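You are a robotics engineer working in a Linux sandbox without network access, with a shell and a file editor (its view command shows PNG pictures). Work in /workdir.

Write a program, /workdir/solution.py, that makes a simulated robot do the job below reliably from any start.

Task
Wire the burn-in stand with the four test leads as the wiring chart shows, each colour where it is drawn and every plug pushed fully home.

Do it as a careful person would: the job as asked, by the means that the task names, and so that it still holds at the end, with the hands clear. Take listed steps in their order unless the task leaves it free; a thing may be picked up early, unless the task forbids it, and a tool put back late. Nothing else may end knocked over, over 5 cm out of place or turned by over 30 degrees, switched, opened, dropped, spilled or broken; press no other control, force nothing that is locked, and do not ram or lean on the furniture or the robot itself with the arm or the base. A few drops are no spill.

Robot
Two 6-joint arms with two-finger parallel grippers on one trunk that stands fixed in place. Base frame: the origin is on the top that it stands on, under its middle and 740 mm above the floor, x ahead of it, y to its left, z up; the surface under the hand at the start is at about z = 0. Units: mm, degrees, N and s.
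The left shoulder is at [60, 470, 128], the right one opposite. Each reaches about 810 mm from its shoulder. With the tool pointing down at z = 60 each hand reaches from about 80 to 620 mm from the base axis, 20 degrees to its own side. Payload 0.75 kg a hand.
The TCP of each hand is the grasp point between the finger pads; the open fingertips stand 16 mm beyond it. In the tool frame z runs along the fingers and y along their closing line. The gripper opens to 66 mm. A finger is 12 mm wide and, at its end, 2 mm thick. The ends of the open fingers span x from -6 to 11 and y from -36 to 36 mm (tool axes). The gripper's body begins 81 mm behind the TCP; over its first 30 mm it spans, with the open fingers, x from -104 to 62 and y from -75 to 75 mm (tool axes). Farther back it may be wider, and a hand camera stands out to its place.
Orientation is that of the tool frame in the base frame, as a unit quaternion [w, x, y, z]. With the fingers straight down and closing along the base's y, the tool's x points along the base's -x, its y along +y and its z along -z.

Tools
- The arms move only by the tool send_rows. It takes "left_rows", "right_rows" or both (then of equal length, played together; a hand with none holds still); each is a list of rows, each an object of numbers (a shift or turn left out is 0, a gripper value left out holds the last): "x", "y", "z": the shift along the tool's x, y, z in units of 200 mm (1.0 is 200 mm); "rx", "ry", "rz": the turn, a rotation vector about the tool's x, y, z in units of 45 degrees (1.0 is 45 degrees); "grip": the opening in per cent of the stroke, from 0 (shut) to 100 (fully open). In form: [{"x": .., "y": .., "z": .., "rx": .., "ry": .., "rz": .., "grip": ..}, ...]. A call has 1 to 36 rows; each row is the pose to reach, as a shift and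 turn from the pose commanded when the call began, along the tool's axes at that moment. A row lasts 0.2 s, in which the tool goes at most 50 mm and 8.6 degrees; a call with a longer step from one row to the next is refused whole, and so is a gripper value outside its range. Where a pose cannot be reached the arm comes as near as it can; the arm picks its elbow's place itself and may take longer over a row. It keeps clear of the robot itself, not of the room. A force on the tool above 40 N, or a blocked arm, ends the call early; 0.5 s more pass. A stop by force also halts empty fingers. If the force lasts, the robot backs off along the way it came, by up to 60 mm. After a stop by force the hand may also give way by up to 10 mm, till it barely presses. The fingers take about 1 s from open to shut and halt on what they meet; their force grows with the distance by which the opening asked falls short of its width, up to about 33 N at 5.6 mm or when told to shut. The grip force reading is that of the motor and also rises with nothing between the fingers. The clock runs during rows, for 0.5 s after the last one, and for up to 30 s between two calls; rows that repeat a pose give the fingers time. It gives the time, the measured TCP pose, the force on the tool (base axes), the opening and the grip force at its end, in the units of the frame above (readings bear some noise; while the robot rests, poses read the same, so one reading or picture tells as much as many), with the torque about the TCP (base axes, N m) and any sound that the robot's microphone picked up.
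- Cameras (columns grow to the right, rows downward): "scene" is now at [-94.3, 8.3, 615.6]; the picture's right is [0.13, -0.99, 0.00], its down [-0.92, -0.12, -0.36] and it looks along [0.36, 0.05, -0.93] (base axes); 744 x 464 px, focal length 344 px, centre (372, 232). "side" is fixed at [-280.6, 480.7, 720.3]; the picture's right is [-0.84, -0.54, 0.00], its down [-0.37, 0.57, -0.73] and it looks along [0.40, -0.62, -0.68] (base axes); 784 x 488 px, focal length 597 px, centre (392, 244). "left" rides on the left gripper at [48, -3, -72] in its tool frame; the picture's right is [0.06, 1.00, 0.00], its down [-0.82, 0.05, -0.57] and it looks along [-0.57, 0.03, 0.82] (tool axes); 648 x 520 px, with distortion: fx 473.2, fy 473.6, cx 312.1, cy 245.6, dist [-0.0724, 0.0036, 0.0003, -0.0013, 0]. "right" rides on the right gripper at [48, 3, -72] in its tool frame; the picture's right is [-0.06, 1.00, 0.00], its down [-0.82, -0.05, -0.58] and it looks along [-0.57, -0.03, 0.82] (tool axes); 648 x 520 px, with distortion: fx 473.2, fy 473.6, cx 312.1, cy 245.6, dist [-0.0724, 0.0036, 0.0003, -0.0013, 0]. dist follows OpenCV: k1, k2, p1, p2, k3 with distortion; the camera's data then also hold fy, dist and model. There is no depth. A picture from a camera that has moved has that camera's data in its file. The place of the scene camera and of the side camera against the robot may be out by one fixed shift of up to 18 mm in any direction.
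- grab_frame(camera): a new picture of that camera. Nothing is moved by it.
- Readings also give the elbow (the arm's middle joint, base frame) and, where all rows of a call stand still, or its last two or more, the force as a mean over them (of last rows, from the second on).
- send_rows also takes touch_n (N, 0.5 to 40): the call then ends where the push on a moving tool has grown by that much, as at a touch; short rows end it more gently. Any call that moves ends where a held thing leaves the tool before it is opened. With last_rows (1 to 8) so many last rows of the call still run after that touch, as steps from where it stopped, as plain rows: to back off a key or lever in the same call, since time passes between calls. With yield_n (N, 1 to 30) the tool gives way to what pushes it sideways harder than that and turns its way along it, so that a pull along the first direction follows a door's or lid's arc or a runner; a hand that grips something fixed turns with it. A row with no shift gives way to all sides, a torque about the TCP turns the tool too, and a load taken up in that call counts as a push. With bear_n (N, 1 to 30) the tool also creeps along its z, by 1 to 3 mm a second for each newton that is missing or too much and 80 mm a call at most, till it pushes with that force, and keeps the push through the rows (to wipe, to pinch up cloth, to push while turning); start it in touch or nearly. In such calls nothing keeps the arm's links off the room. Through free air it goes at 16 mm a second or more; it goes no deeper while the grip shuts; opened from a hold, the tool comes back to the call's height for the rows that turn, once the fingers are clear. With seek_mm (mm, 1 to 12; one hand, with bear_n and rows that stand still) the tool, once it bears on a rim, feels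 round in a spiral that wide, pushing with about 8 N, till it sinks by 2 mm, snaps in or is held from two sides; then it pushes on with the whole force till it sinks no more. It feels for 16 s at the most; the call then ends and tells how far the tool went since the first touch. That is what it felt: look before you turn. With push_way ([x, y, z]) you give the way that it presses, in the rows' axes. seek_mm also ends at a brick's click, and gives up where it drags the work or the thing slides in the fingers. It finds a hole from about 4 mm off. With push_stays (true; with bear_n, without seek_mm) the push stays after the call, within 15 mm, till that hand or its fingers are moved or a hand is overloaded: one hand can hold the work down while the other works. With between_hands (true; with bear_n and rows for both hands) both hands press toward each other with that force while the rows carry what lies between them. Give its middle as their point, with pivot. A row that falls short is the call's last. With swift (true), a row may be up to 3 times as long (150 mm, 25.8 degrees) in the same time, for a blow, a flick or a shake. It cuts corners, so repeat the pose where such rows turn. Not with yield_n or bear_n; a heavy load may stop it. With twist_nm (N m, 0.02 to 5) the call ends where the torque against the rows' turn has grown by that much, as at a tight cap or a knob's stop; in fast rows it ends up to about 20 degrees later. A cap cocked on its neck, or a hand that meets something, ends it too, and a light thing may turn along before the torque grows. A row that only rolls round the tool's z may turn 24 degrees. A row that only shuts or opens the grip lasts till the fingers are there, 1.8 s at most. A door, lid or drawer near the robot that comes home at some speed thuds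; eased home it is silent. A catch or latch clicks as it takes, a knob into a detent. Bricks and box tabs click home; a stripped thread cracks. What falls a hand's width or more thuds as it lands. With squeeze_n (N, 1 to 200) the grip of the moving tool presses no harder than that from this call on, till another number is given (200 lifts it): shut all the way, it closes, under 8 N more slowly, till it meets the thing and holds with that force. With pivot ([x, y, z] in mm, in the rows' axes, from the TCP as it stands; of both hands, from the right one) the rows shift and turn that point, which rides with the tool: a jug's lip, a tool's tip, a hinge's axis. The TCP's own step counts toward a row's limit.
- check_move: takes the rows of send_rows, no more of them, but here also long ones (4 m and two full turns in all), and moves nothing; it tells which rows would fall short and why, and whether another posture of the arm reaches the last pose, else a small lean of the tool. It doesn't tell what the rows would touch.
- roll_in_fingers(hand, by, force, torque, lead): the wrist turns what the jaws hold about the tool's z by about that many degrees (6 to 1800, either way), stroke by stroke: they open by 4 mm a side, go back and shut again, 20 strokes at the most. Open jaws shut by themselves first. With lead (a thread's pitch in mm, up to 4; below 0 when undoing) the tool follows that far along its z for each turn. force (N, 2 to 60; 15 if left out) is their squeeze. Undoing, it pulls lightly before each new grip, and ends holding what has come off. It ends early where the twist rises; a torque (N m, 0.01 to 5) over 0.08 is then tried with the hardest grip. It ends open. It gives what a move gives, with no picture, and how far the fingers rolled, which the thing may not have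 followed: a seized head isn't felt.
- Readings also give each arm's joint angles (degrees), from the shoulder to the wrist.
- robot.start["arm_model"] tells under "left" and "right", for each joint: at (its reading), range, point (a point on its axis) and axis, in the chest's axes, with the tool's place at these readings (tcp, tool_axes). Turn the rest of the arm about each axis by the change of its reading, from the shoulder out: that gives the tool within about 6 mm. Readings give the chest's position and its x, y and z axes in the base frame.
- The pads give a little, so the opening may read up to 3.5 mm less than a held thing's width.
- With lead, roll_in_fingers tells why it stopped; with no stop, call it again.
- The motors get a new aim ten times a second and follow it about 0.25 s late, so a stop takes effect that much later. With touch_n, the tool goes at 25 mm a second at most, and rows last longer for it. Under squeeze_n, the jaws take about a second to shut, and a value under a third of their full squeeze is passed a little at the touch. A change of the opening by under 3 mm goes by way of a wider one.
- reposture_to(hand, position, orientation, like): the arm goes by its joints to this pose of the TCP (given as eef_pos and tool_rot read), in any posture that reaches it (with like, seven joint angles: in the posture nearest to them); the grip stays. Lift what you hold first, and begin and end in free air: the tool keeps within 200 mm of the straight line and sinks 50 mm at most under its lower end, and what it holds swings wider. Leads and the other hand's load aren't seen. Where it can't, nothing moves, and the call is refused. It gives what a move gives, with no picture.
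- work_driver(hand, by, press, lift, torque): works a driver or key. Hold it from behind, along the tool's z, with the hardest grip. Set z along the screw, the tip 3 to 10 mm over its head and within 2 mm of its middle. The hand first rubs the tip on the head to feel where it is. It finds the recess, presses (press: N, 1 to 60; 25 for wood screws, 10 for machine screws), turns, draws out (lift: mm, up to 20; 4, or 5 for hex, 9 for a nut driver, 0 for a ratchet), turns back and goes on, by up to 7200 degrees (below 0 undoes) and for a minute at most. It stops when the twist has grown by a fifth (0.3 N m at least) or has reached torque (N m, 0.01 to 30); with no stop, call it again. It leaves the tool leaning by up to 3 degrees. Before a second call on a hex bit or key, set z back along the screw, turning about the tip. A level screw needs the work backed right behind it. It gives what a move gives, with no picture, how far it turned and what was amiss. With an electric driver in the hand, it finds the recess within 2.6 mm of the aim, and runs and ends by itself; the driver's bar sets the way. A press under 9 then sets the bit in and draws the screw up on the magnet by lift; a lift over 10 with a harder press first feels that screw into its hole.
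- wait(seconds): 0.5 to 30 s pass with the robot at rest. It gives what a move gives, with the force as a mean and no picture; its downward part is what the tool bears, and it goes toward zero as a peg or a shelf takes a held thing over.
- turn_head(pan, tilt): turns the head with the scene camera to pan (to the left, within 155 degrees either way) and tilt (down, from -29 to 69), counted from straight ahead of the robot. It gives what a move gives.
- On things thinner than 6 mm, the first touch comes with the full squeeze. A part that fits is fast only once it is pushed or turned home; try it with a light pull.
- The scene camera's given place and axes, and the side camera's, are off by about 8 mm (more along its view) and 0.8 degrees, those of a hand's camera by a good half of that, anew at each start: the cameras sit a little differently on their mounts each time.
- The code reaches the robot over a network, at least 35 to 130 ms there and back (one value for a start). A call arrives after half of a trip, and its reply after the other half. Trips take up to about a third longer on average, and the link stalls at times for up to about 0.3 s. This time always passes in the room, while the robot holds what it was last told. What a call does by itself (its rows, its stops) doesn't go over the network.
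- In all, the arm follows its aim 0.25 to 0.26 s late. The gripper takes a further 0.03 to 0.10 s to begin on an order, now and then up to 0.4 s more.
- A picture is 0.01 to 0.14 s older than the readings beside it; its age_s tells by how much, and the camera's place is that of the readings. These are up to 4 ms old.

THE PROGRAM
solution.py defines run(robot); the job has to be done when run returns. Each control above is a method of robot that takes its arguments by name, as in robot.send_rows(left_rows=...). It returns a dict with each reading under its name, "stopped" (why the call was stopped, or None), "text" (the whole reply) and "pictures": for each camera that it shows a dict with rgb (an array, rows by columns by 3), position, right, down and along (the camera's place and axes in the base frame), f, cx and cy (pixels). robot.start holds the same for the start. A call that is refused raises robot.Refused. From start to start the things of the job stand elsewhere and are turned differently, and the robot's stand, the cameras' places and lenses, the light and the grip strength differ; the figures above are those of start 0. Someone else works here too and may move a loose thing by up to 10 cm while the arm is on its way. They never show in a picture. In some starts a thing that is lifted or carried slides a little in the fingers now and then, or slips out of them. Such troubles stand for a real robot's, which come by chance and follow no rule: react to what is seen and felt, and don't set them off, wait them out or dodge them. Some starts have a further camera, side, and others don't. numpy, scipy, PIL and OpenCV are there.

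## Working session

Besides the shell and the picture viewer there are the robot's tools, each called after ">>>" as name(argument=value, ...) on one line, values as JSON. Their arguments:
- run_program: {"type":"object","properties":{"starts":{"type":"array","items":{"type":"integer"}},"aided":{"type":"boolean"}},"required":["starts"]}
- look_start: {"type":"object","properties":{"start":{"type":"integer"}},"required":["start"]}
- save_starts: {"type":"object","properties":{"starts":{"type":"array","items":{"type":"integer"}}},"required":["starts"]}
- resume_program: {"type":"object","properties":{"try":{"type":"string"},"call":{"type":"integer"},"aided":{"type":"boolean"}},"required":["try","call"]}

Start 0 reads:
clock: 0.0
left_eef_pos: [286.5, 35.2, 251.7]
left_tool_rot: [-0.003, 0.003, 1.0, 0.007]
left_contact_force: [-0.3, -0.1, 0.7]
left_torque: [0.0, 0.0, -0.02]
left_gripper_width: 65.9
left_grip_force: 0.0
left_joint angles: [62.5, 32.5, 0.0, 37.6, 0.0, 110.9, 62.2]
left_elbow: [158.1, 281.8, 349.1]
right_eef_pos: [318.1, -311.6, 277.9]
right_tool_rot: [-0.005, -0.001, 1.0, -0.004]
right_contact_force: [-0.9, -0.1, -0.1]
right_torque: [-0.04, 0.03, 0.01]
right_gripper_width: 65.9
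right_grip_force: 0.1
right_joint angles: [31.6, -9.6, 0.0, 91.2, -0.1, 99.2, 31.4]
right_elbow: [67.0, -465.0, 434.1]
chest position: [-0.0, -0.0, 127.9]
chest axes: [[1.0, -0.0002, 0.0], [0.0002, 1.0, 0.0], [0.0, 0.0, 1.0]]
head pan, tilt: [7.2, 68.8]
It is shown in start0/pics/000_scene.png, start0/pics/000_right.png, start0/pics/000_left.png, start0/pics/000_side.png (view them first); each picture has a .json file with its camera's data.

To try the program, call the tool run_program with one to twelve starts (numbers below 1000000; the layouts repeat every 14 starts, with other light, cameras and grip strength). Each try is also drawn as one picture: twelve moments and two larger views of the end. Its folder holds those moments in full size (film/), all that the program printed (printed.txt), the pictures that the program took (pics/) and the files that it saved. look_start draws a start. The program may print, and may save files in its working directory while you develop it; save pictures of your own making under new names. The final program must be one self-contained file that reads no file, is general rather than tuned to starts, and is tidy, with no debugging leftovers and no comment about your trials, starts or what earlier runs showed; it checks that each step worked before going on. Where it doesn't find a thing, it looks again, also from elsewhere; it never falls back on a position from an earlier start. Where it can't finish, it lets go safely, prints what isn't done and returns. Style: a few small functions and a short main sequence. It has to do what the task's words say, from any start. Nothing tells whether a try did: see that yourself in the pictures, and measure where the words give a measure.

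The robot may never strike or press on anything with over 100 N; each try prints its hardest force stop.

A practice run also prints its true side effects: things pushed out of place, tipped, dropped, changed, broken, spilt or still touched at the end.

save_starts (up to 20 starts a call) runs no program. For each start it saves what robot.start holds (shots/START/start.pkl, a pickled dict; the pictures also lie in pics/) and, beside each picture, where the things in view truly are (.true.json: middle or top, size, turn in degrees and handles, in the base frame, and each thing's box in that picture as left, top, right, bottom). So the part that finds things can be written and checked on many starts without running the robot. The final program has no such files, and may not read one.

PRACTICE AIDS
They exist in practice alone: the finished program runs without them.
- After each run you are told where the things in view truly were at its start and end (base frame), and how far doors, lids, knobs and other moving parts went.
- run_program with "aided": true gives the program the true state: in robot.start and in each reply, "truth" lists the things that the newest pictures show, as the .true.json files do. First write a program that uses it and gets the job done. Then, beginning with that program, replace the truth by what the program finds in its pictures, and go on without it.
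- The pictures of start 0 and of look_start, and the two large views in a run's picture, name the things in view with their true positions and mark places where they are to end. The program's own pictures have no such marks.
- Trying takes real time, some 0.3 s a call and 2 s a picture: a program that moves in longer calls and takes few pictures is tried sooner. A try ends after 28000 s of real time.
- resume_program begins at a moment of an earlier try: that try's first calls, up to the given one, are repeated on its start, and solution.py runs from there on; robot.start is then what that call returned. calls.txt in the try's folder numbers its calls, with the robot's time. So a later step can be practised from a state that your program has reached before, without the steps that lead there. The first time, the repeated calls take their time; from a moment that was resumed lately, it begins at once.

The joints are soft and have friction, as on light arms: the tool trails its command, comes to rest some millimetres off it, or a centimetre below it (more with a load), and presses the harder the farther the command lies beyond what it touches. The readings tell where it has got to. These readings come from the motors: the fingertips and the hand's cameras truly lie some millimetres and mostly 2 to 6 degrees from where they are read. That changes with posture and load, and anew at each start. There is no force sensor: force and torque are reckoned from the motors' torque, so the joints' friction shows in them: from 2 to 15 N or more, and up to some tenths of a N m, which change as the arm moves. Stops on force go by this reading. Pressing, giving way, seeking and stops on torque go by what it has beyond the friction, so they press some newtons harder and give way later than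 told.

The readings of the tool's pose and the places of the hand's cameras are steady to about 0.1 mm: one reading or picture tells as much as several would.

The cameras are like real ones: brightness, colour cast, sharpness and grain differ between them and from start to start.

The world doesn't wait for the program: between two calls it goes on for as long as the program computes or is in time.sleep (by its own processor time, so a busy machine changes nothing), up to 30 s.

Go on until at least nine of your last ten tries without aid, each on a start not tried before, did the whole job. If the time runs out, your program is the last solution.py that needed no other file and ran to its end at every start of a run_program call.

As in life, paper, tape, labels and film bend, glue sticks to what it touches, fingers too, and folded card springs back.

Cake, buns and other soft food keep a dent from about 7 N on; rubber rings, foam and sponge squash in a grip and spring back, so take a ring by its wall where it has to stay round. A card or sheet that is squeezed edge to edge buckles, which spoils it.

```bash
cd /workdir; ls -laR . | head -50; cat start0/pics/*.json; nproc; free -g; python3 -c "import cv2, numpy, scipy; print(cv2.__version__, numpy.__version__, scipy.__version__)"; pip list 2>/dev/null
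```

```text
.:
total 16
drwxr-xr-x  4 agent agent 4096 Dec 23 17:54 .
drwxr-xr-x 22 root  root  4096 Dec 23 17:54 ..
drwxr-xr-x  2 agent agent 4096 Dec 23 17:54 pics
drwxr-xr-x  3 agent agent 4096 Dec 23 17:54 start0

./pics:
total 8
drwxr-xr-x 2 agent agent 4096 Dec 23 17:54 .
drwxr-xr-x 4 agent agent 4096 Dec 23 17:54 ..

./start0:
total 12
drwxr-xr-x 3 agent agent 4096 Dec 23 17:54 .
drwxr-xr-x 4 agent agent 4096 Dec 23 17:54 ..
drwxr-xr-x 2 agent agent 4096 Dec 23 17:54 pics

./start0/pics:
total 1708
drwxr-xr-x 2 agent agent   4096 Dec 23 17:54 .
drwxr-xr-x 3 agent agent   4096 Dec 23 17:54 ..
-rw-r--r-- 1 agent agent    273 Jan  1  1970 000_left.json
-rw-r--r-- 1 agent agent 366569 Jan  1  1970 000_left.png
-rw-r--r-- 1 agent agent    277 Jan  1  1970 000_right.json
-rw-r--r-- 1 agent agent 453603 Jan  1  1970 000_right.png
-rw-r--r-- 1 agent agent    192 Jan  1  1970 000_scene.json
-rw-r--r-- 1 agent agent 441017 Jan  1  1970 000_scene.png
-rw-r--r-- 1 agent agent    195 Jan  1  1970 000_side.json
-rw-r--r-- 1 agent agent 457511 Jan  1  1970 000_side.png
{"position": [239.4, 31.6, 324.2], "right": [-0.0522, 0.9985, 0.0152], "down": [0.8222, 0.0343, 0.5682], "along": [0.5667, 0.0421, -0.8228], "f": 473.2, "cx": 312.1, "cy": 245.6, "fy": 473.6, "dist": [-0.0724, 0.0036, 0.0003, -0.0013, 0], "model": "radial", "age_s": 0.042}{"position": [271.6, -307.9, 349.4], "right": [0.0607, 0.9981, -0.0076], "down": [0.8238, -0.0457, 0.5651], "along": [0.5637, -0.0406, -0.8251], "f": 473.2, "cx": 312.1, "cy": 245.6, "fy": 473.6, "dist": [-0.0724, 0.0036, 0.0003, -0.0013, 0], "model": "radial", "age_s": 0.027}{"position": [-94.3, 8.3, 615.6], "right": [0.1251, -0.9921, 0.0], "down": [-0.9247, -0.1166, -0.3624], "along": [0.3595, 0.0453, -0.932], "f": 344.2, "cx": 372.0, "cy": 232.0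, "age_s": 0.048}{"position": [-280.6, 480.7, 720.3], "right": [-0.843, -0.538, 0.0], "down": [-0.3651, 0.5721, -0.7344], "along": [0.3951, -0.6191, -0.6787], "f": 597.2, "cx": 392.0, "cy": 244.0, "age_s": 0.034}2
               total        used        free      shared  buff/cache   available
Mem:               3           0           3           0           0           3
Swap:              0           0           0
4.12.0 2.3.5 1.16.1
```

View /workdir/start0/pics/000_scene.png

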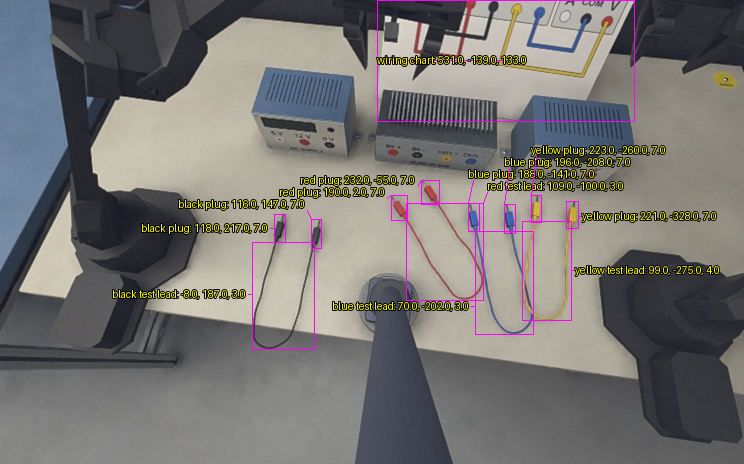

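View /workdir/start0/pics/000_right.png

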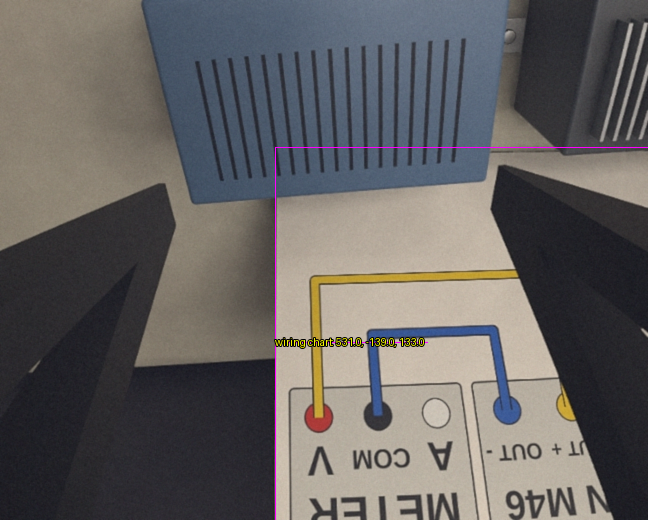

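View /workdir/start0/pics/000_left.png

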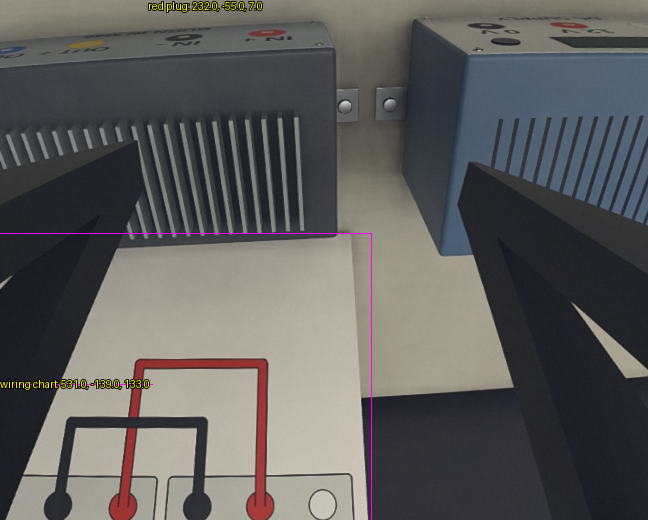

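View /workdir/start0/pics/000_side.png

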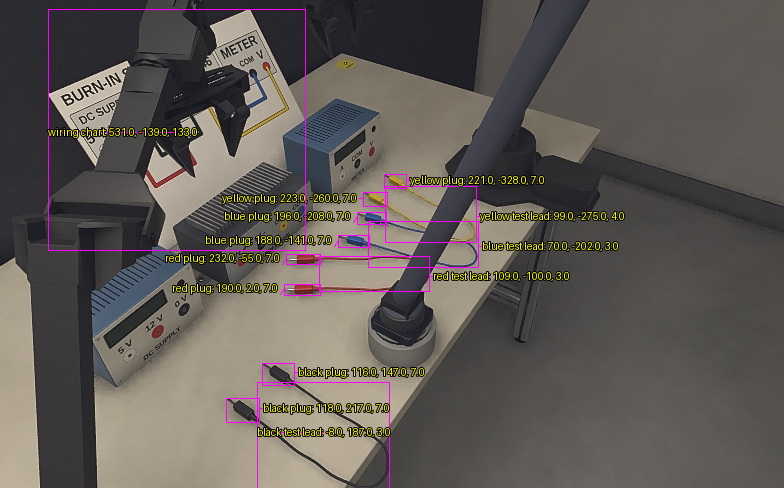

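>>> save_starts(starts=[0,1,2,3,4,5,6,7,8,9,10,11,12,13,14,15,16,17,18,19])

```text
shots/0: start.pkl, pics/000_scene.true.json, pics/000_right.true.json, pics/000_left.true.json, pics/000_side.true.json
shots/1: start.pkl, pics/000_scene.true.json, pics/000_right.true.json, pics/000_left.true.json, pics/000_side.true.json
shots/2: start.pkl, pics/000_scene.true.json, pics/000_right.true.json, pics/000_left.true.json, pics/000_side.true.json
shots/3: start.pkl, pics/000_scene.true.json, pics/000_right.true.json, pics/000_left.true.json, pics/000_side.true.json
shots/4: start.pkl, pics/000_scene.true.json, pics/000_right.true.json, pics/000_left.true.json, pics/000_side.true.json
shots/5: start.pkl, pics/000_scene.true.json, pics/000_right.true.json, pics/000_left.true.json, pics/000_side.true.json
shots/6: start.pkl, pics/000_scene.true.json, pics/000_right.true.json, pics/000_left.true.json, pics/000_side.true.json
shots/7: start.pkl, pics/000_scene.true.json, pics/000_right.true.json, pics/000_left.true.json, pics/000_side.true.json
shots/8: start.pkl, pics/000_scene.true.json, pics/000_right.true.json, pics/000_left.true.json, pics/000_side.true.json
shots/9: start.pkl, pics/000_scene.true.json, pics/000_right.true.json, pics/000_left.true.json, pics/000_side.true.json
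shots/10: start.pkl, pics/000_scene.true.json, pics/000_right.true.json, pics/000_left.true.json, pics/000_side.true.json
shots/11: start.pkl, pics/000_scene.true.json, pics/000_right.true.json, pics/000_left.true.json, pics/000_side.true.json
shots/12: start.pkl, pics/000_scene.true.json, pics/000_right.true.json, pics/000_left.true.json, pics/000_side.true.json
shots/13: start.pkl, pics/000_scene.true.json, pics/000_right.true.json, pics/000_left.true.json, pics/000_side.true.json
shots/14: start.pkl, pics/000_scene.true.json, pics/000_right.true.json, pics/000_left.true.json, pics/000_side.true.json
shots/15: start.pkl, pics/000_scene.true.json, pics/000_right.true.json, pics/000_left.true.json, pics/000_side.true.json
shots/16: start.pkl, pics/000_scene.true.json, pics/000_right.true.json, pics/000_left.true.json, pics/000_side.true.json
shots/17: start.pkl, pics/000_scene.true.json, pics/000_right.true.json, pics/000_left.true.json, pics/000_side.true.json
shots/18: start.pkl, pics/000_scene.true.json, pics/000_right.true.json, pics/000_left.true.json, pics/000_side.true.json
shots/19: start.pkl, pics/000_scene.true.json, pics/000_right.true.json, pics/000_left.true.json, pics/000_side.true.json
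```

```bash
cd /workdir; ls -R shots/0 shots/1; cat shots/0/pics/000_scene.true.json; echo; python3 -c "
import pickle
d=pickle.load(open('shots/0/start.pkl','rb'))
for k,v in d.items():
    if k=='pictures':
        for c,p in v.items(): print(c,{a:(b if a!='rgb' else b.shape) for a,b in p.items()})
    else: print(repr(k),':',v)
"
```

```text
shots/0:
pics
start.pkl

shots/0/pics:
000_left.json
000_left.png
000_left.true.json
000_right.json
000_right.png
000_right.true.json
000_scene.json
000_scene.png
000_scene.true.json
000_side.json
000_side.png
000_side.true.json

shots/1:
pics
start.pkl

shots/1/pics:
000_left.json
000_left.png
000_left.true.json
000_right.json
000_right.png
000_right.true.json
000_scene.json
000_scene.png
000_scene.true.json
000_side.json
000_side.png
000_side.true.json
{"time_s": 0.0, "things": [{"name": "black test lead", "centre": [-8.0, 187.0, 3.0], "corners": [[91.0, 218.0, 7.0], [-83.0, 214.0, 1.0], [-80.0, 164.0, 1.0], [89.0, 148.0, 7.0]], "top_z": 7.0, "box": [252, 242, 314, 349]}, {"name": "black plug", "centre": [118.0, 217.0, 7.0], "size": [13.0, 13.0, 58.0], "yaw": -92.0, "tilt": 90, "foot_top_z": [0.0, 13.0], "box": [274, 214, 285, 242]}, {"name": "black plug", "centre": [116.0, 147.0, 7.0], "size": [13.0, 13.0, 58.0], "yaw": -92.0, "tilt": 90, "foot_top_z": [0.0, 13.0], "box": [311, 219, 321, 248]}, {"name": "red test lead", "centre": [109.0, -100.0, 3.0], "corners": [[210.0, -71.0, 7.0], [168.0, -14.0, 7.0], [32.0, -124.0, 2.0], [63.0, -161.0, 2.0]], "top_z": 7.0, "box": [406, 203, 483, 300]}, {"name": "red plug", "centre": [190.0, 2.0, 7.0], "size": [13.0, 13.0, 58.0], "yaw": -54.0, "tilt": 90, "foot_top_z": [0.0, 13.0], "box": [391, 195, 407, 220]}, {"name": "red plug", "centre": [232.0, -55.0, 7.0], "size": [13.0, 13.0, 58.0],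 "yaw": -54.0, "tilt": 90, "foot_top_z": [0.0, 13.0], "box": [421, 180, 439, 204]}, {"name": "blue test lead", "centre": [70.0, -202.0, 3.0], "corners": [[170.0, -212.0, 7.0], [162.0, -147.0, 7.0], [-12.0, -200.0, 2.0], [4.0, -242.0, 2.0]], "top_z": 7.0, "box": [475, 231, 533, 334]}, {"name": "blue plug", "centre": [188.0, -141.0, 7.0], "size": [13.0, 13.0, 58.0], "yaw": -77.0, "tilt": 90, "foot_top_z": [0.0, 13.0], "box": [468, 203, 479, 231]}, {"name": "blue plug", "centre": [196.0, -208.0, 7.0], "size": [13.0, 13.0, 58.0], "yaw": -81.0, "tilt": 90, "foot_top_z": [0.0, 13.0], "box": [504, 204, 515, 233]}, {"name": "yellow test lead", "centre": [99.0, -275.0, 4.0], "corners": [[197.0, -256.0, 7.0], [25.0, -245.0, 6.0], [23.0, -287.0, 3.0], [195.0, -322.0, 7.0]], "top_z": 7.0, "box": [522, 221, 571, 320]}, {"name": "yellow plug", "centre": [223.0, -260.0, 7.0], "size": [13.0, 13.0, 58.0], "yaw": -98.0, "tilt": 90, "foot_top_z": [0.0, 13.0], "box": [531, 195, 541, 222]}, {"name": "yellow plug", "centre": [221.0, -328.0, 7.0], "size": [13.0, 13.0, 58.0], "yaw": -102.0, "tilt": 90, "foot_top_z": [0.0, 13.0], "box": [566, 201, 578, 228]}, {"name": "wiring chart", "centre": [531.0, -139.0, 133.0], "size": [420.0, 193.0, 265.0], "yaw": -93.0, "tilt": 0, "foot_top_z": [0.0, 265.0], "box": [377, 0, 634, 121]}]}
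'stopped' : None
'text' : clock: 0.0
left_eef_pos: [286.5, 35.2, 251.7]
left_tool_rot: [-0.003, 0.003, 1.0, 0.007]
left_contact_force: [-0.3, -0.1, 0.7]
left_torque: [0.0, 0.0, -0.02]
left_gripper_width: 65.9
left_grip_force: 0.0
left_joint angles: [62.5, 32.5, 0.0, 37.6, 0.0, 110.9, 62.2]
left_elbow: [158.1, 281.8, 349.1]
right_eef_pos: [318.1, -311.6, 277.9]
right_tool_rot: [-0.005, -0.001, 1.0, -0.004]
right_contact_force: [-0.9, -0.1, -0.1]
right_torque: [-0.04, 0.03, 0.01]
right_gripper_width: 65.9
right_grip_force: 0.1
right_joint angles: [31.6, -9.6, 0.0, 91.2, -0.1, 99.2, 31.4]
right_elbow: [67.0, -465.0, 434.1]
chest position: [-0.0, -0.0, 127.9]
chest axes: [[1.0, -0.0002, 0.0], [0.0002, 1.0, 0.0], [0.0, 0.0, 1.0]]
head pan, tilt: [7.2, 68.8]
'clock' : 0.0
'left_eef_pos' : [286.5, 35.2, 251.7]
'left_tool_rot' : [-0.003, 0.003, 1.0, 0.007]
'left_contact_force' : [-0.3, -0.1, 0.7]
'left_torque' : [0.0, 0.0, -0.02]
'left_gripper_width' : 65.9
'left_grip_force' : 0.0
'left_joint angles' : [62.5, 32.5, 0.0, 37.6, 0.0, 110.9, 62.2]
'left_elbow' : [158.1, 281.8, 349.1]
'right_eef_pos' : [318.1, -311.6, 277.9]
'right_tool_rot' : [-0.005, -0.001, 1.0, -0.004]
'right_contact_force' : [-0.9, -0.1, -0.1]
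'right_torque' : [-0.04, 0.03, 0.01]
'right_gripper_width' : 65.9
'right_grip_force' : 0.1
'right_joint angles' : [31.6, -9.6, 0.0, 91.2, -0.1, 99.2, 31.4]
'right_elbow' : [67.0, -465.0, 434.1]
'chest position' : [-0.0, -0.0, 127.9]
'chest axes' : [[1.0, -0.0002, 0.0], [0.0002, 1.0, 0.0], [0.0, 0.0, 1.0]]
'head pan, tilt' : [7.2, 68.8]
scene {'position': array([-94.3,   8.3, 615.6]), 'right': array([ 0.1251, -0.9921,  0.    ]), 'down': array([-0.9247, -0.1166, -0.3624]), 'along': array([ 0.3595,  0.0453, -0.932 ]), 'f': 344.2, 'cx': 372.0, 'cy': 232.0, 'age_s': 0.048, 'rgb': (464, 744, 3)}
right {'position': array([ 271.6, -307.9,  349.4]), 'right': array([ 0.0607,  0.9981, -0.0076]), 'down': array([ 0.8238, -0.0457,  0.5651]), 'along': array([ 0.5637, -0.0406, -0.8251]), 'f': 473.2, 'cx': 312.1, 'cy': 245.6, 'fy': 473.6, 'dist': array([-0.0724,  0.0036,  0.0003, -0.0013,  0.    ]), 'model': 'radial', 'age_s': 0.027, 'rgb': (520, 648, 3)}
left {'position': array([239.4,  31.6, 324.2]), 'right': array([-0.0522,  0.9985,  0.0152]), 'down': array([0.8222, 0.0343, 0.5682]), 'along': array([ 0.5667,  0.0421, -0.8228]), 'f': 473.2, 'cx': 312.1, 'cy': 245.6, 'fy': 473.6, 'dist': array([-0.0724,  0.0036,  0.0003, -0.0013,  0.    ]), 'model': 'radial', 'age_s': 0.042, 'rgb': (520, 648, 3)}
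side {'position': array([-280.6,  480.7,  720.3]), 'right': array([-0.843, -0.538,  0.   ]), 'down': array([-0.3651,  0.5721, -0.7344]), 'along': array([ 0.3951, -0.6191, -0.6787]), 'f': 597.2, 'cx': 392.0, 'cy': 244.0, 'age_s': 0.034, 'rgb': (488, 784, 3)}
'arm_model' : {'left': {'at': [62.51, 32.48, 0.0, 37.56, 0.02, 110.88, 62.19], 'range': [[-175.0, 175.0], [-104.0, 70.0], [0.0, 0.0], [2.0, 178.0], [-175.0, 175.0], [-105.0, 126.0], [-175.0, 175.0]], 'point': [[60.0, 470.0, -48.0], [60.0, 470.0, 0.0], [60.0, 470.0, 0.0], [157.6, 282.5, 221.1], [244.3, 115.7, 289.4], [287.7, 32.4, 323.5], [286.9, 33.8, 218.8]], 'axis': [[0.0, 0.0, -1.0], [0.8871, 0.4616, 0.0], [0.0, 0.0, 0.0], [0.8871, 0.4616, 0.0], [-0.4339, 0.8338, -0.3413], [0.8872, 0.4615, -0.0004], [0.0078, -0.0141, 0.9999]], 'slides': [False, False, False, False, False, False, False], 'tcp': [286.3, 35.2, 123.8], 'tool_axes': [[-1.0, 0.0049, 0.007], [0.005, 0.9999, 0.014], [-0.007, 0.014, -0.9999]]}, 'right': {'at': [31.56, -9.58, 0.0, 91.17, -0.06, 99.18, 31.44], 'range': [[-175.0, 175.0], [-104.0, 70.0], [0.0, 0.0], [2.0, 178.0], [-175.0, 175.0], [-105.0, 126.0], [-175.0, 175.0]], 'point': [[60.0, -470.0, -48.0], [60.0, -470.0, 0.0], [60.0, -470.0, 0.0], [67.5, -465.4, 305.8], [236.1, -361.8, 335.0], [320.4, -310.0, 349.6], [319.2, -310.9, 244.9]], 'axis': [[0.0, 0.0, 1.0], [-0.5235, 0.8521, 0.0], [0.0, 0.0, 0.0], [-0.5235, 0.8521, 0.0], [0.8429, 0.5178, 0.1463], [-0.5233, 0.8521, -0.001], [-0.011, -0.0079, -0.9999]], 'slides': [False, False, False, False, False, False, False], 'tcp': [318.2, -311.6, 149.9], 'tool_axes': [[-0.9999, -0.0012, 0.0102], [-0.0013, 1.0, -0.0079], [-0.0102, -0.0079, -0.9999]]}}
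```

```bash
cd /workdir; cat > montage.py <<'EOF'
import sys, cv2, numpy as np
def montage(imgs, cols, out, scale=1.0, labels=None):
    h=max(i.shape[0] for i in imgs); w=max(i.shape[1] for i in imgs)
    rows=(len(imgs)+cols-1)//cols
    M=np.zeros((rows*h,cols*w,3),np.uint8)
    for k,i in enumerate(imgs):
        i=i.copy()
        if labels: cv2.putText(i,str(labels[k]),(4,18),0,0.6,(0,255,0),2)
        M[k//cols*h:k//cols*h+i.shape[0],k%cols*w:k%cols*w+i.shape[1]]=i
    if scale!=1: M=cv2.resize(M,None,fx=scale,fy=scale,interpolation=cv2.INTER_AREA if scale<1 else cv2.INTER_CUBIC)
    cv2.imwrite(out,M)
if __name__=='__main__':
    out,cols,scale=sys.argv[1],int(sys.argv[2]),float(sys.argv[3])
    fs=sys.argv[4:]
    montage([cv2.imread(f) for f in fs],cols,out,scale,[f.split('/')[-1][:-4] if 'shots' not in f else f.split('/')[1] for f in fs])
EOF
mkdir -p v; python3 montage.py v/a.png 2 1 shots/{0,1,2,3,4,5}/pics/000_scene.png;python3 montage.py v/b.png 2 1 shots/{6,7,8,9,10,11,12,13}/pics/000_scene.png
```

```text
(no output)
```

View /workdir/v/a.png

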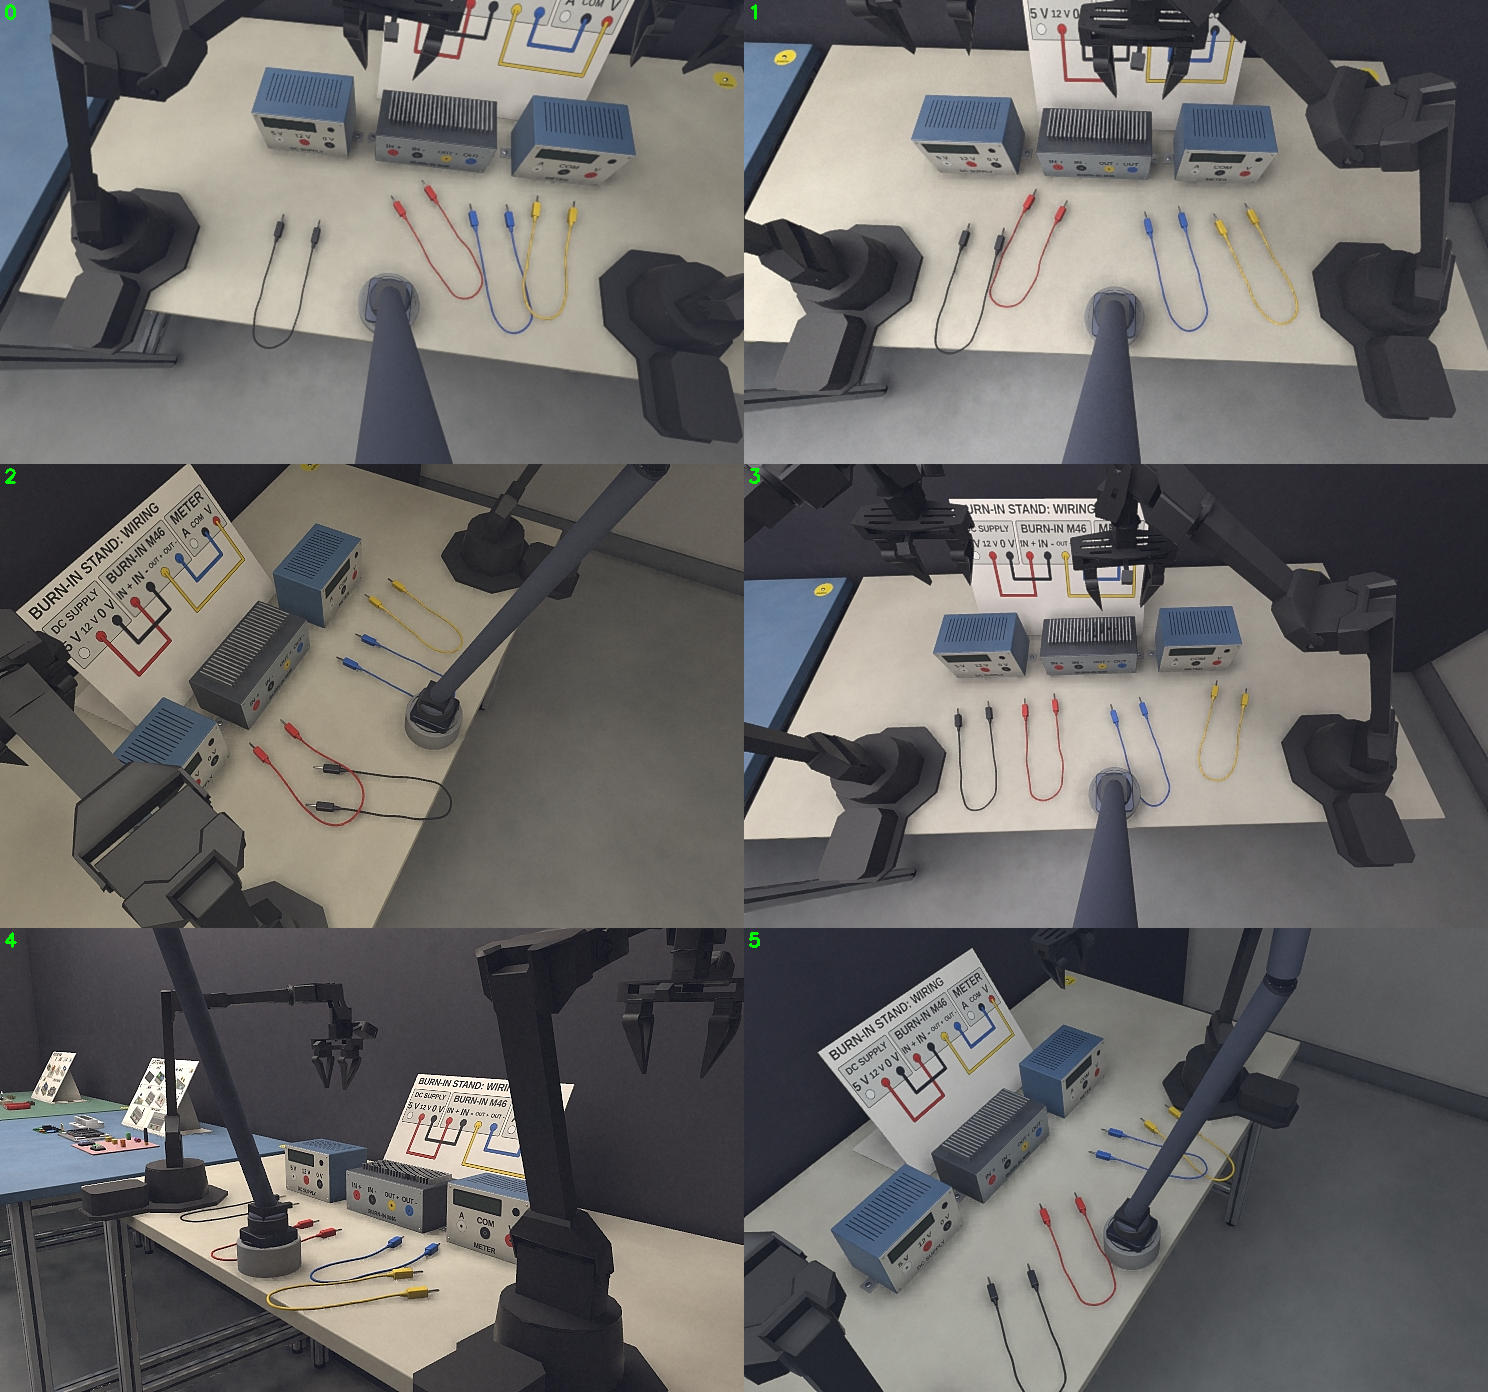

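View /workdir/v/b.png

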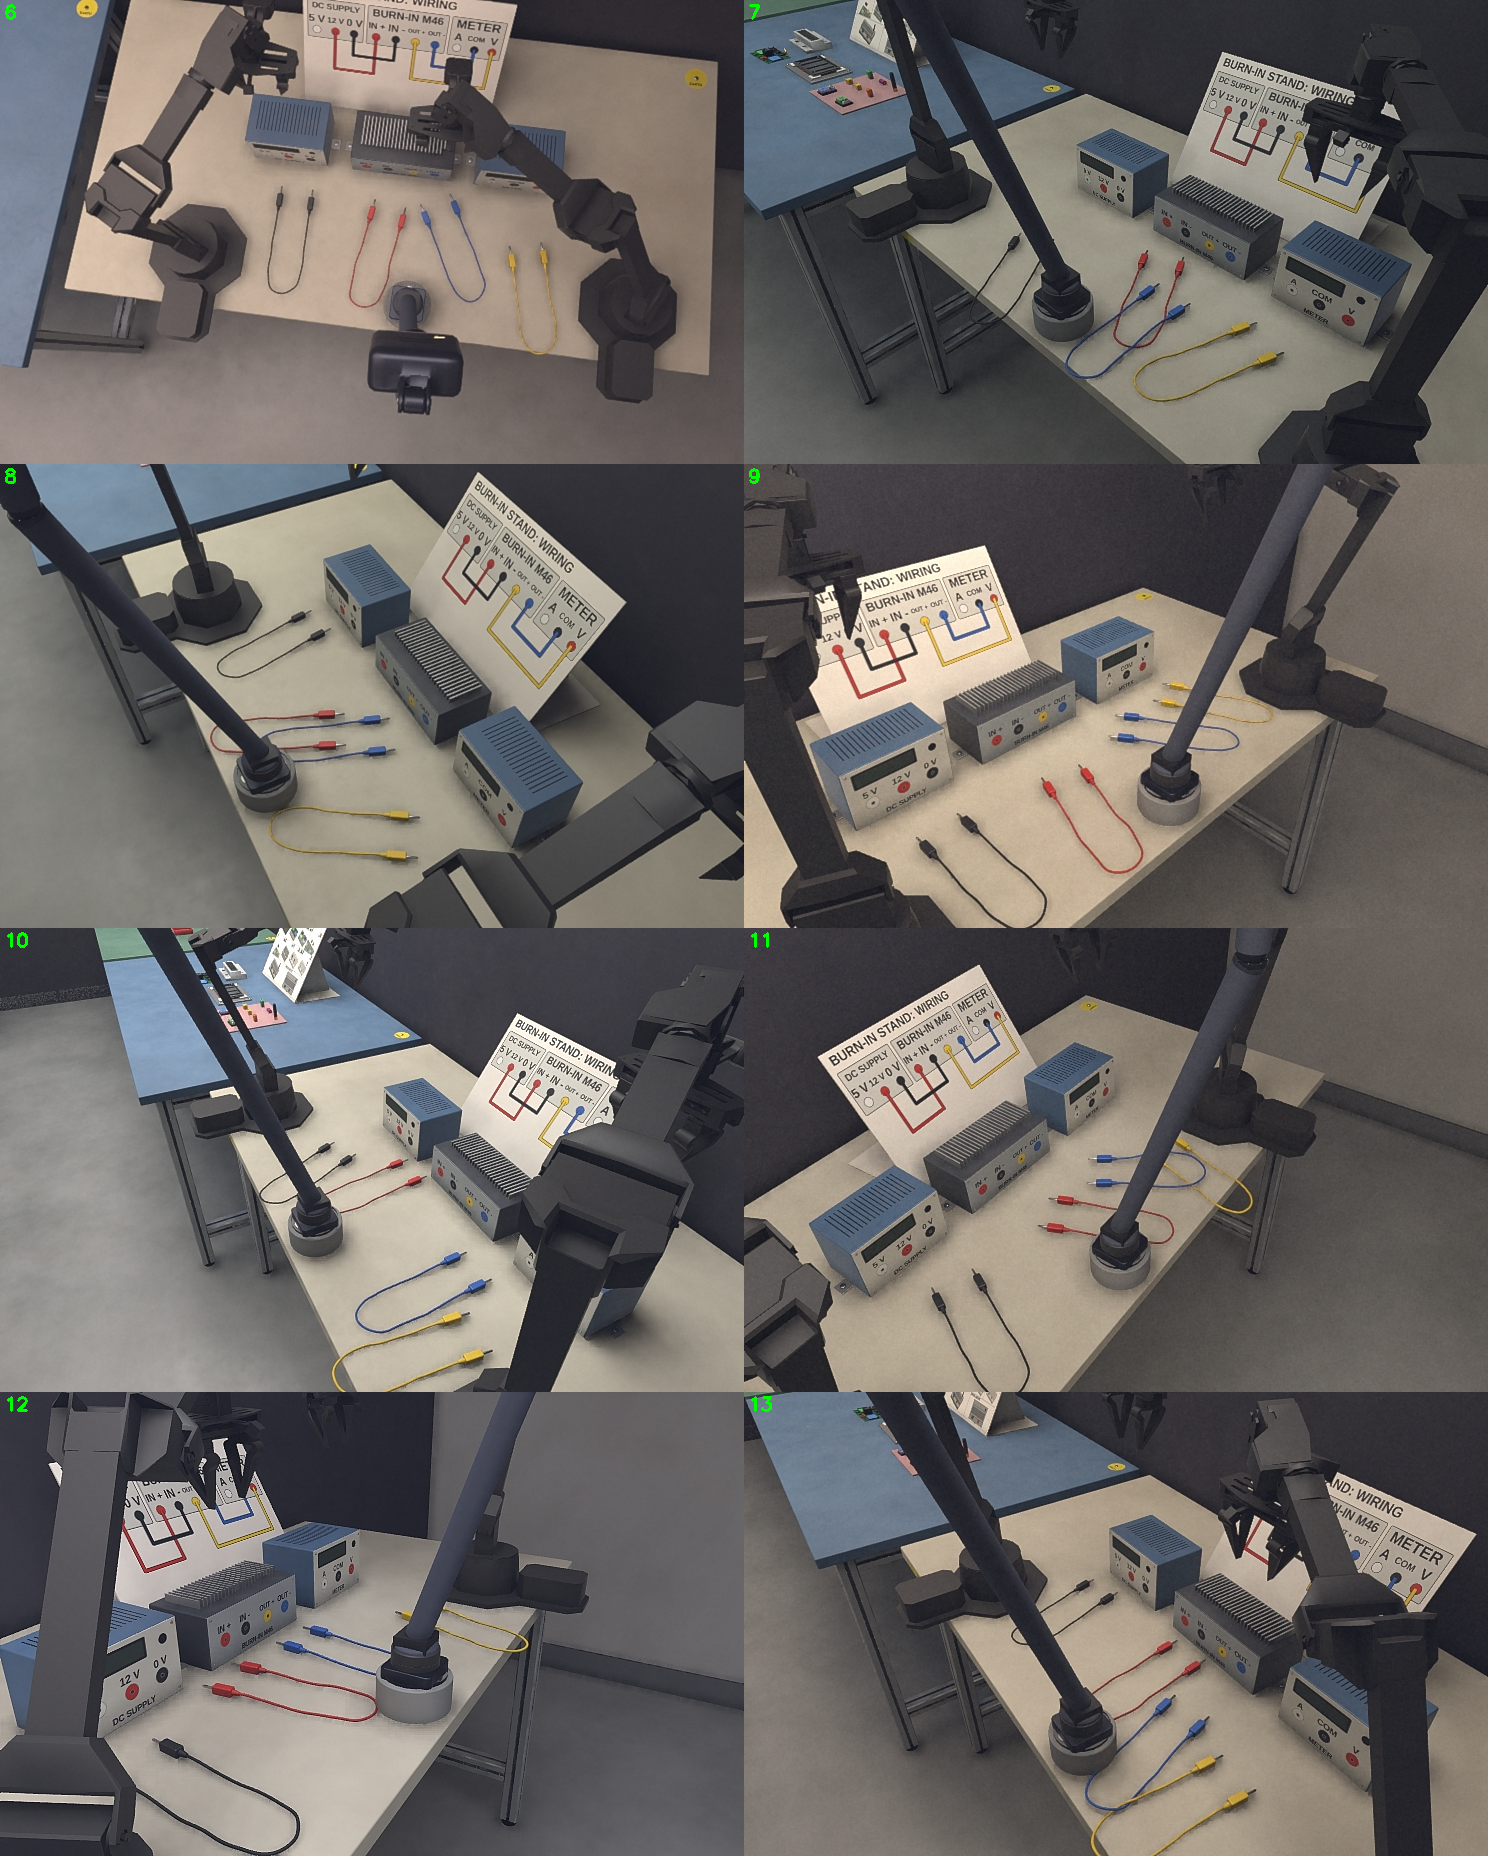

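```bash
cd /workdir; python3 -c "
import json,glob,pickle,numpy as np
for s in range(20):
    d=pickle.load(open(f'shots/{s}/start.pkl','rb'))
    T={}
    for f in glob.glob(f'shots/{s}/pics/*.true.json'):
        for t in json.load(open(f))['things']:
            T[(t['name'],tuple(t['centre']))]=t
    print(s,list(d['pictures']),d['left_eef_pos'],d['right_eef_pos'],d.get('head pan, tilt'),d['chest position'], d['pictures']['scene']['position'],d['pictures']['left']['f'],d['pictures']['left']['rgb'].shape)
    print('    ',' '.join(f\"{k[0][:3]}{[int(x) for x in k[1]]}@{int(t['yaw'])+90}\" for k,t in sorted(T.items()) if 'lead' not in k[0]))
"
python3 montage.py v/a.png 4 0.7 shots/{1,2,3,4,5,6,7,8}/pics/000_{left,right}.png
```

```text
0 ['scene', 'right', 'left', 'side'] [286.5, 35.2, 251.7] [318.1, -311.6, 277.9] [7.2, 68.8] [-0.0, -0.0, 127.9] [-94.3   8.3 615.6] 473.2 (520, 648, 3)
     bla[116, 147, 7]@-2 bla[118, 217, 7]@-2 blu[188, -141, 7]@13 blu[196, -208, 7]@9 red[190, 2, 7]@36 red[232, -55, 7]@36 wir[531, -139, 133]@-3 yel[221, -328, 7]@-12 yel[223, -260, 7]@-8
1 ['scene', 'right', 'left', 'side'] [275.2, 223.3, 326.9] [287.9, -22.6, 251.1] [2.8, 67.7] [0.1, -0.1, 128.0] [-92.    3.3 616.8] 473.2 (520, 648, 3)
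     bla[139, 226, 7]@-6 bla[146, 295, 7]@-6 blu[185, -59, 7]@13 blu[201, -127, 7]@13 red[205, 114, 7]@-20 red[229, 180, 7]@-20 wir[514, -23, 133]@2 yel[188, -201, 7]@21 yel[213, -266, 7]@21
2 ['scene', 'right', 'left', 'side'] [361.5, 400.6, 294.9] [300.7, -470.3, 325.0] None [0.1, -0.1, 128.1] [-152.8  542.8  869.6] 473.2 (520, 648, 3)
     bla[97, 229, 7]@20 bla[122, 163, 7]@20 blu[197, -126, 7]@-4 blu[202, -56, 7]@-4 red[223, 126, 7]@-19 red[246, 192, 7]@-19 wir[524, 49, 133]@1 yel[209, -293, 7]@-19 yel[232, -227, 7]@-19
3 ['scene', 'right', 'left', 'side'] [322.4, 266.7, 286.1] [288.3, -19.7, 253.7] [-1.4, 63.7] [-0.1, -0.0, 128.0] [-85.2  -1.8 621.8] 473.2 (520, 648, 3)
     bla[178, 356, 7]@14 bla[195, 288, 7]@14 blu[177, -3, 7]@14 blu[194, -70, 7]@14 red[199, 204, 7]@8 red[209, 135, 7]@8 wir[507, 122, 133]@-3 yel[209, -310, 7]@-20 yel[233, -245, 7]@-20
4 ['scene', 'right', 'left', 'side'] [389.9, 310.9, 253.1] [300.8, -470.4, 324.8] None [0.0, 0.1, 127.9] [-464.2 -760.1  364.2] 473.2 (520, 648, 3)
     bla[202, 250, 7]@-11 bla[215, 319, 7]@-11 blu[215, -67, 7]@17 blu[235, -134, 7]@17 red[159, 49, 7]@-1 red[160, 119, 7]@-1 wir[527, 29, 133]@-2 yel[93, -239, 7]@-28 yel[126, -178, 7]@-28
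5 ['scene', 'right', 'left', 'side'] [396.8, 470.4, 290.2] [315.1, -309.8, 295.0] None [-0.1, -0.1, 128.0] [-293.   530.4  870.9] 473.2 (520, 648, 3)
     bla[113, 144, 7]@-38 bla[156, 200, 7]@-38 blu[161, -160, 7]@10 blu[174, -229, 7]@9 red[131, -31, 7]@-37 red[173, 24, 7]@-37 wir[528, -126, 133]@2 yel[94, -351, 7]@-22 yel[120, -286, 7]@-20
6 ['scene', 'right', 'left', 'side'] [335.8, 315.4, 308.5] [287.2, -30.6, 251.7] None [0.1, -0.1, 127.9] [-143.3   35.  1380.5] 473.2 (520, 648, 3)
     bla[202, 240, 7]@0 bla[202, 310, 7]@0 blu[202, -17, 7]@28 blu[235, -79, 7]@28 red[189, 33, 7]@-8 red[198, 102, 7]@-8 wir[528, 78, 133]@-1 yel[132, -214, 7]@14 yel[149, -282, 7]@14
7 ['scene', 'right', 'left', 'side'] [396.0, 469.8, 247.4] [316.8, -272.4, 253.8] None [-0.0, 0.0, 127.8] [-397.7 -512.2  684. ] 473.2 (520, 648, 3)
     bla[68, 222, 7]@28 bla[101, 160, 7]@28 blu[144, -127, 7]@-6 blu[145, -59, 7]@0 red[204, 7, 7]@27 red[235, -56, 7]@27 wir[542, -64, 133]@0 yel[162, -292, 7]@-21 yel[187, -227, 7]@-21
8 ['scene', 'right', 'left', 'side'] [366.2, 414.1, 282.2] [300.9, -470.1, 325.3] None [0.0, -0.2, 128.0] [-119.1 -593.3  895.8] 473.2 (520, 648, 3)
     bla[218, 356, 7]@10 bla[231, 287, 7]@10 blu[198, -27, 7]@-21 blu[223, 38, 7]@-21 red[127, 24, 7]@-25 red[156, 88, 7]@-24 wir[523, 89, 133]@-2 yel[129, -215, 7]@-34 yel[168, -157, 7]@-34
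9 ['scene', 'right', 'left', 'side'] [347.6, 337.5, 297.2] [300.8, -470.0, 325.2] None [-0.0, 0.0, 128.0] [-416.3  538.1  634.3] 473.2 (520, 648, 3)
     bla[182, 327, 7]@1 bla[184, 257, 7]@1 blu[169, -69, 7]@35 blu[209, -126, 7]@35 red[141, 50, 7]@-15 red[160, 118, 7]@-15 wir[545, 122, 133]@0 yel[191, -216, 7]@26 yel[222, -279, 7]@26
10 ['scene', 'right', 'left', 'side'] [300.7, 469.7, 312.8] [336.3, -335.5, 317.4] None [0.1, 0.2, 127.9] [-206.4 -646.3  684.4] 473.2 (520, 648, 3)
     bla[124, 252, 7]@22 bla[150, 188, 7]@22 blu[200, -163, 7]@2 blu[203, -233, 7]@2 red[245, 124, 7]@5 red[251, 55, 7]@5 yel[120, -337, 7]@-7 yel[129, -267, 7]@-7
11 ['scene', 'right', 'left', 'side'] [300.6, 470.5, 324.9] [303.5, -322.6, 329.4] None [-0.0, -0.1, 128.0] [-381.6  537.3  817.7] 473.2 (520, 648, 3)
     bla[169, 161, 7]@-21 bla[195, 226, 7]@-21 blu[143, -139, 7]@36 blu[184, -195, 7]@36 red[144, 3, 7]@25 red[174, -61, 7]@25 wir[521, -113, 133]@5 yel[81, -326, 7]@-13 yel[97, -258, 7]@-13
12 ['scene', 'right', 'left', 'side'] [288.0, 20.9, 254.4] [361.5, -412.0, 276.1] None [0.1, 0.1, 128.0] [-272.8  669.5  431.9] 473.2 (520, 648, 3)
     bla[201, 234, 7]@-5 bla[208, 303, 7]@-5 blu[228, -125, 7]@-3 blu[232, -55, 7]@-3 red[237, 101, 7]@7 red[246, 32, 7]@7 wir[530, -171, 133]@-3 yel[107, -324, 7]@-14 yel[124, -256, 7]@-14
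13 ['scene', 'right', 'left', 'side'] [291.0, 300.4, 331.6] [287.2, -29.0, 251.4] None [-0.1, 0.1, 128.0] [-266.  -495.7  689.3] 473.2 (520, 648, 3)
     bla[216, 366, 7]@14 bla[233, 299, 7]@14 blu[153, 0, 7]@17 blu[169, -66, 7]@14 red[240, 113, 7]@7 red[249, 43, 7]@7 wir[530, 45, 133]@-1 yel[134, -197, 7]@-3 yel[135, -128, 7]@-3
14 ['scene', 'right', 'left', 'side'] [285.8, 37.7, 251.4] [360.7, -369.7, 286.1] None [0.0, -0.0, 128.0] [-347. -613.  647.] 473.2 (520, 648, 3)
     bla[116, 147, 7]@-2 bla[118, 217, 7]@-2 blu[188, -141, 7]@13 blu[196, -208, 7]@9 red[190, 2, 7]@36 red[232, -55, 7]@36 wir[531, -139, 133]@-3 yel[221, -328, 7]@-12 yel[223, -260, 7]@-8
15 ['scene', 'right', 'left', 'side'] [372.9, 372.1, 280.2] [286.5, -36.4, 251.3] [-11.7, 66.6] [0.0, -0.1, 128.1] [-91.4 -14.2 618.3] 473.2 (520, 648, 3)
     bla[139, 226, 7]@-6 bla[146, 295, 7]@-6 blu[185, -59, 7]@13 blu[201, -127, 7]@13 red[205, 114, 7]@-20 red[229, 180, 7]@-20 wir[514, -23, 133]@2 yel[188, -201, 7]@21 yel[213, -266, 7]@21
16 ['scene', 'right', 'left', 'side'] [277.4, 313.4, 329.6] [300.7, -470.2, 325.2] None [0.1, 0.1, 128.0] [-437.8  607.1  464.5] 473.2 (520, 648, 3)
     bla[97, 229, 7]@20 bla[122, 163, 7]@20 blu[197, -126, 7]@-4 blu[202, -56, 7]@-4 red[223, 126, 7]@-19 red[246, 192, 7]@-19 wir[524, 49, 133]@1 yel[209, -293, 7]@-19 yel[232, -227, 7]@-19
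17 ['scene', 'right', 'left', 'side'] [278.8, 312.8, 355.6] [287.0, -30.2, 251.3] [17.8, 68.1] [0.0, 0.2, 128.1] [-95.8  20.6 616.4] 473.2 (520, 648, 3)
     bla[178, 356, 7]@14 bla[195, 288, 7]@14 blu[177, -3, 7]@14 blu[194, -70, 7]@14 red[199, 204, 7]@8 red[209, 135, 7]@8 wir[507, 122, 133]@-3 yel[209, -310, 7]@-20 yel[233, -244, 7]@-20
18 ['scene', 'right', 'left', 'side'] [294.5, 297.2, 317.1] [301.0, -470.2, 325.0] None [0.1, -0.1, 127.9] [-155.   479.1  896.1] 473.2 (520, 648, 3)
     bla[202, 250, 7]@-11 bla[215, 319, 7]@-11 blu[215, -67, 7]@17 blu[235, -134, 7]@17 red[159, 49, 7]@-1 red[160, 119, 7]@-1 wir[527, 29, 133]@-2 yel[93, -239, 7]@-28 yel[126, -178, 7]@-28
19 ['scene', 'right', 'left', 'side'] [288.4, 17.0, 251.9] [415.1, -340.0, 252.9] None [0.1, 0.0, 128.0] [-275.9  538.2  627.3] 473.2 (520, 648, 3)
     bla[113, 144, 7]@-38 bla[156, 200, 7]@-38 blu[161, -160, 7]@10 blu[174, -229, 7]@9 red[131, -31, 7]@-37 red[173, 24, 7]@-37 wir[528, -126, 133]@2 yel[94, -351, 7]@-22 yel[120, -286, 7]@-20
```

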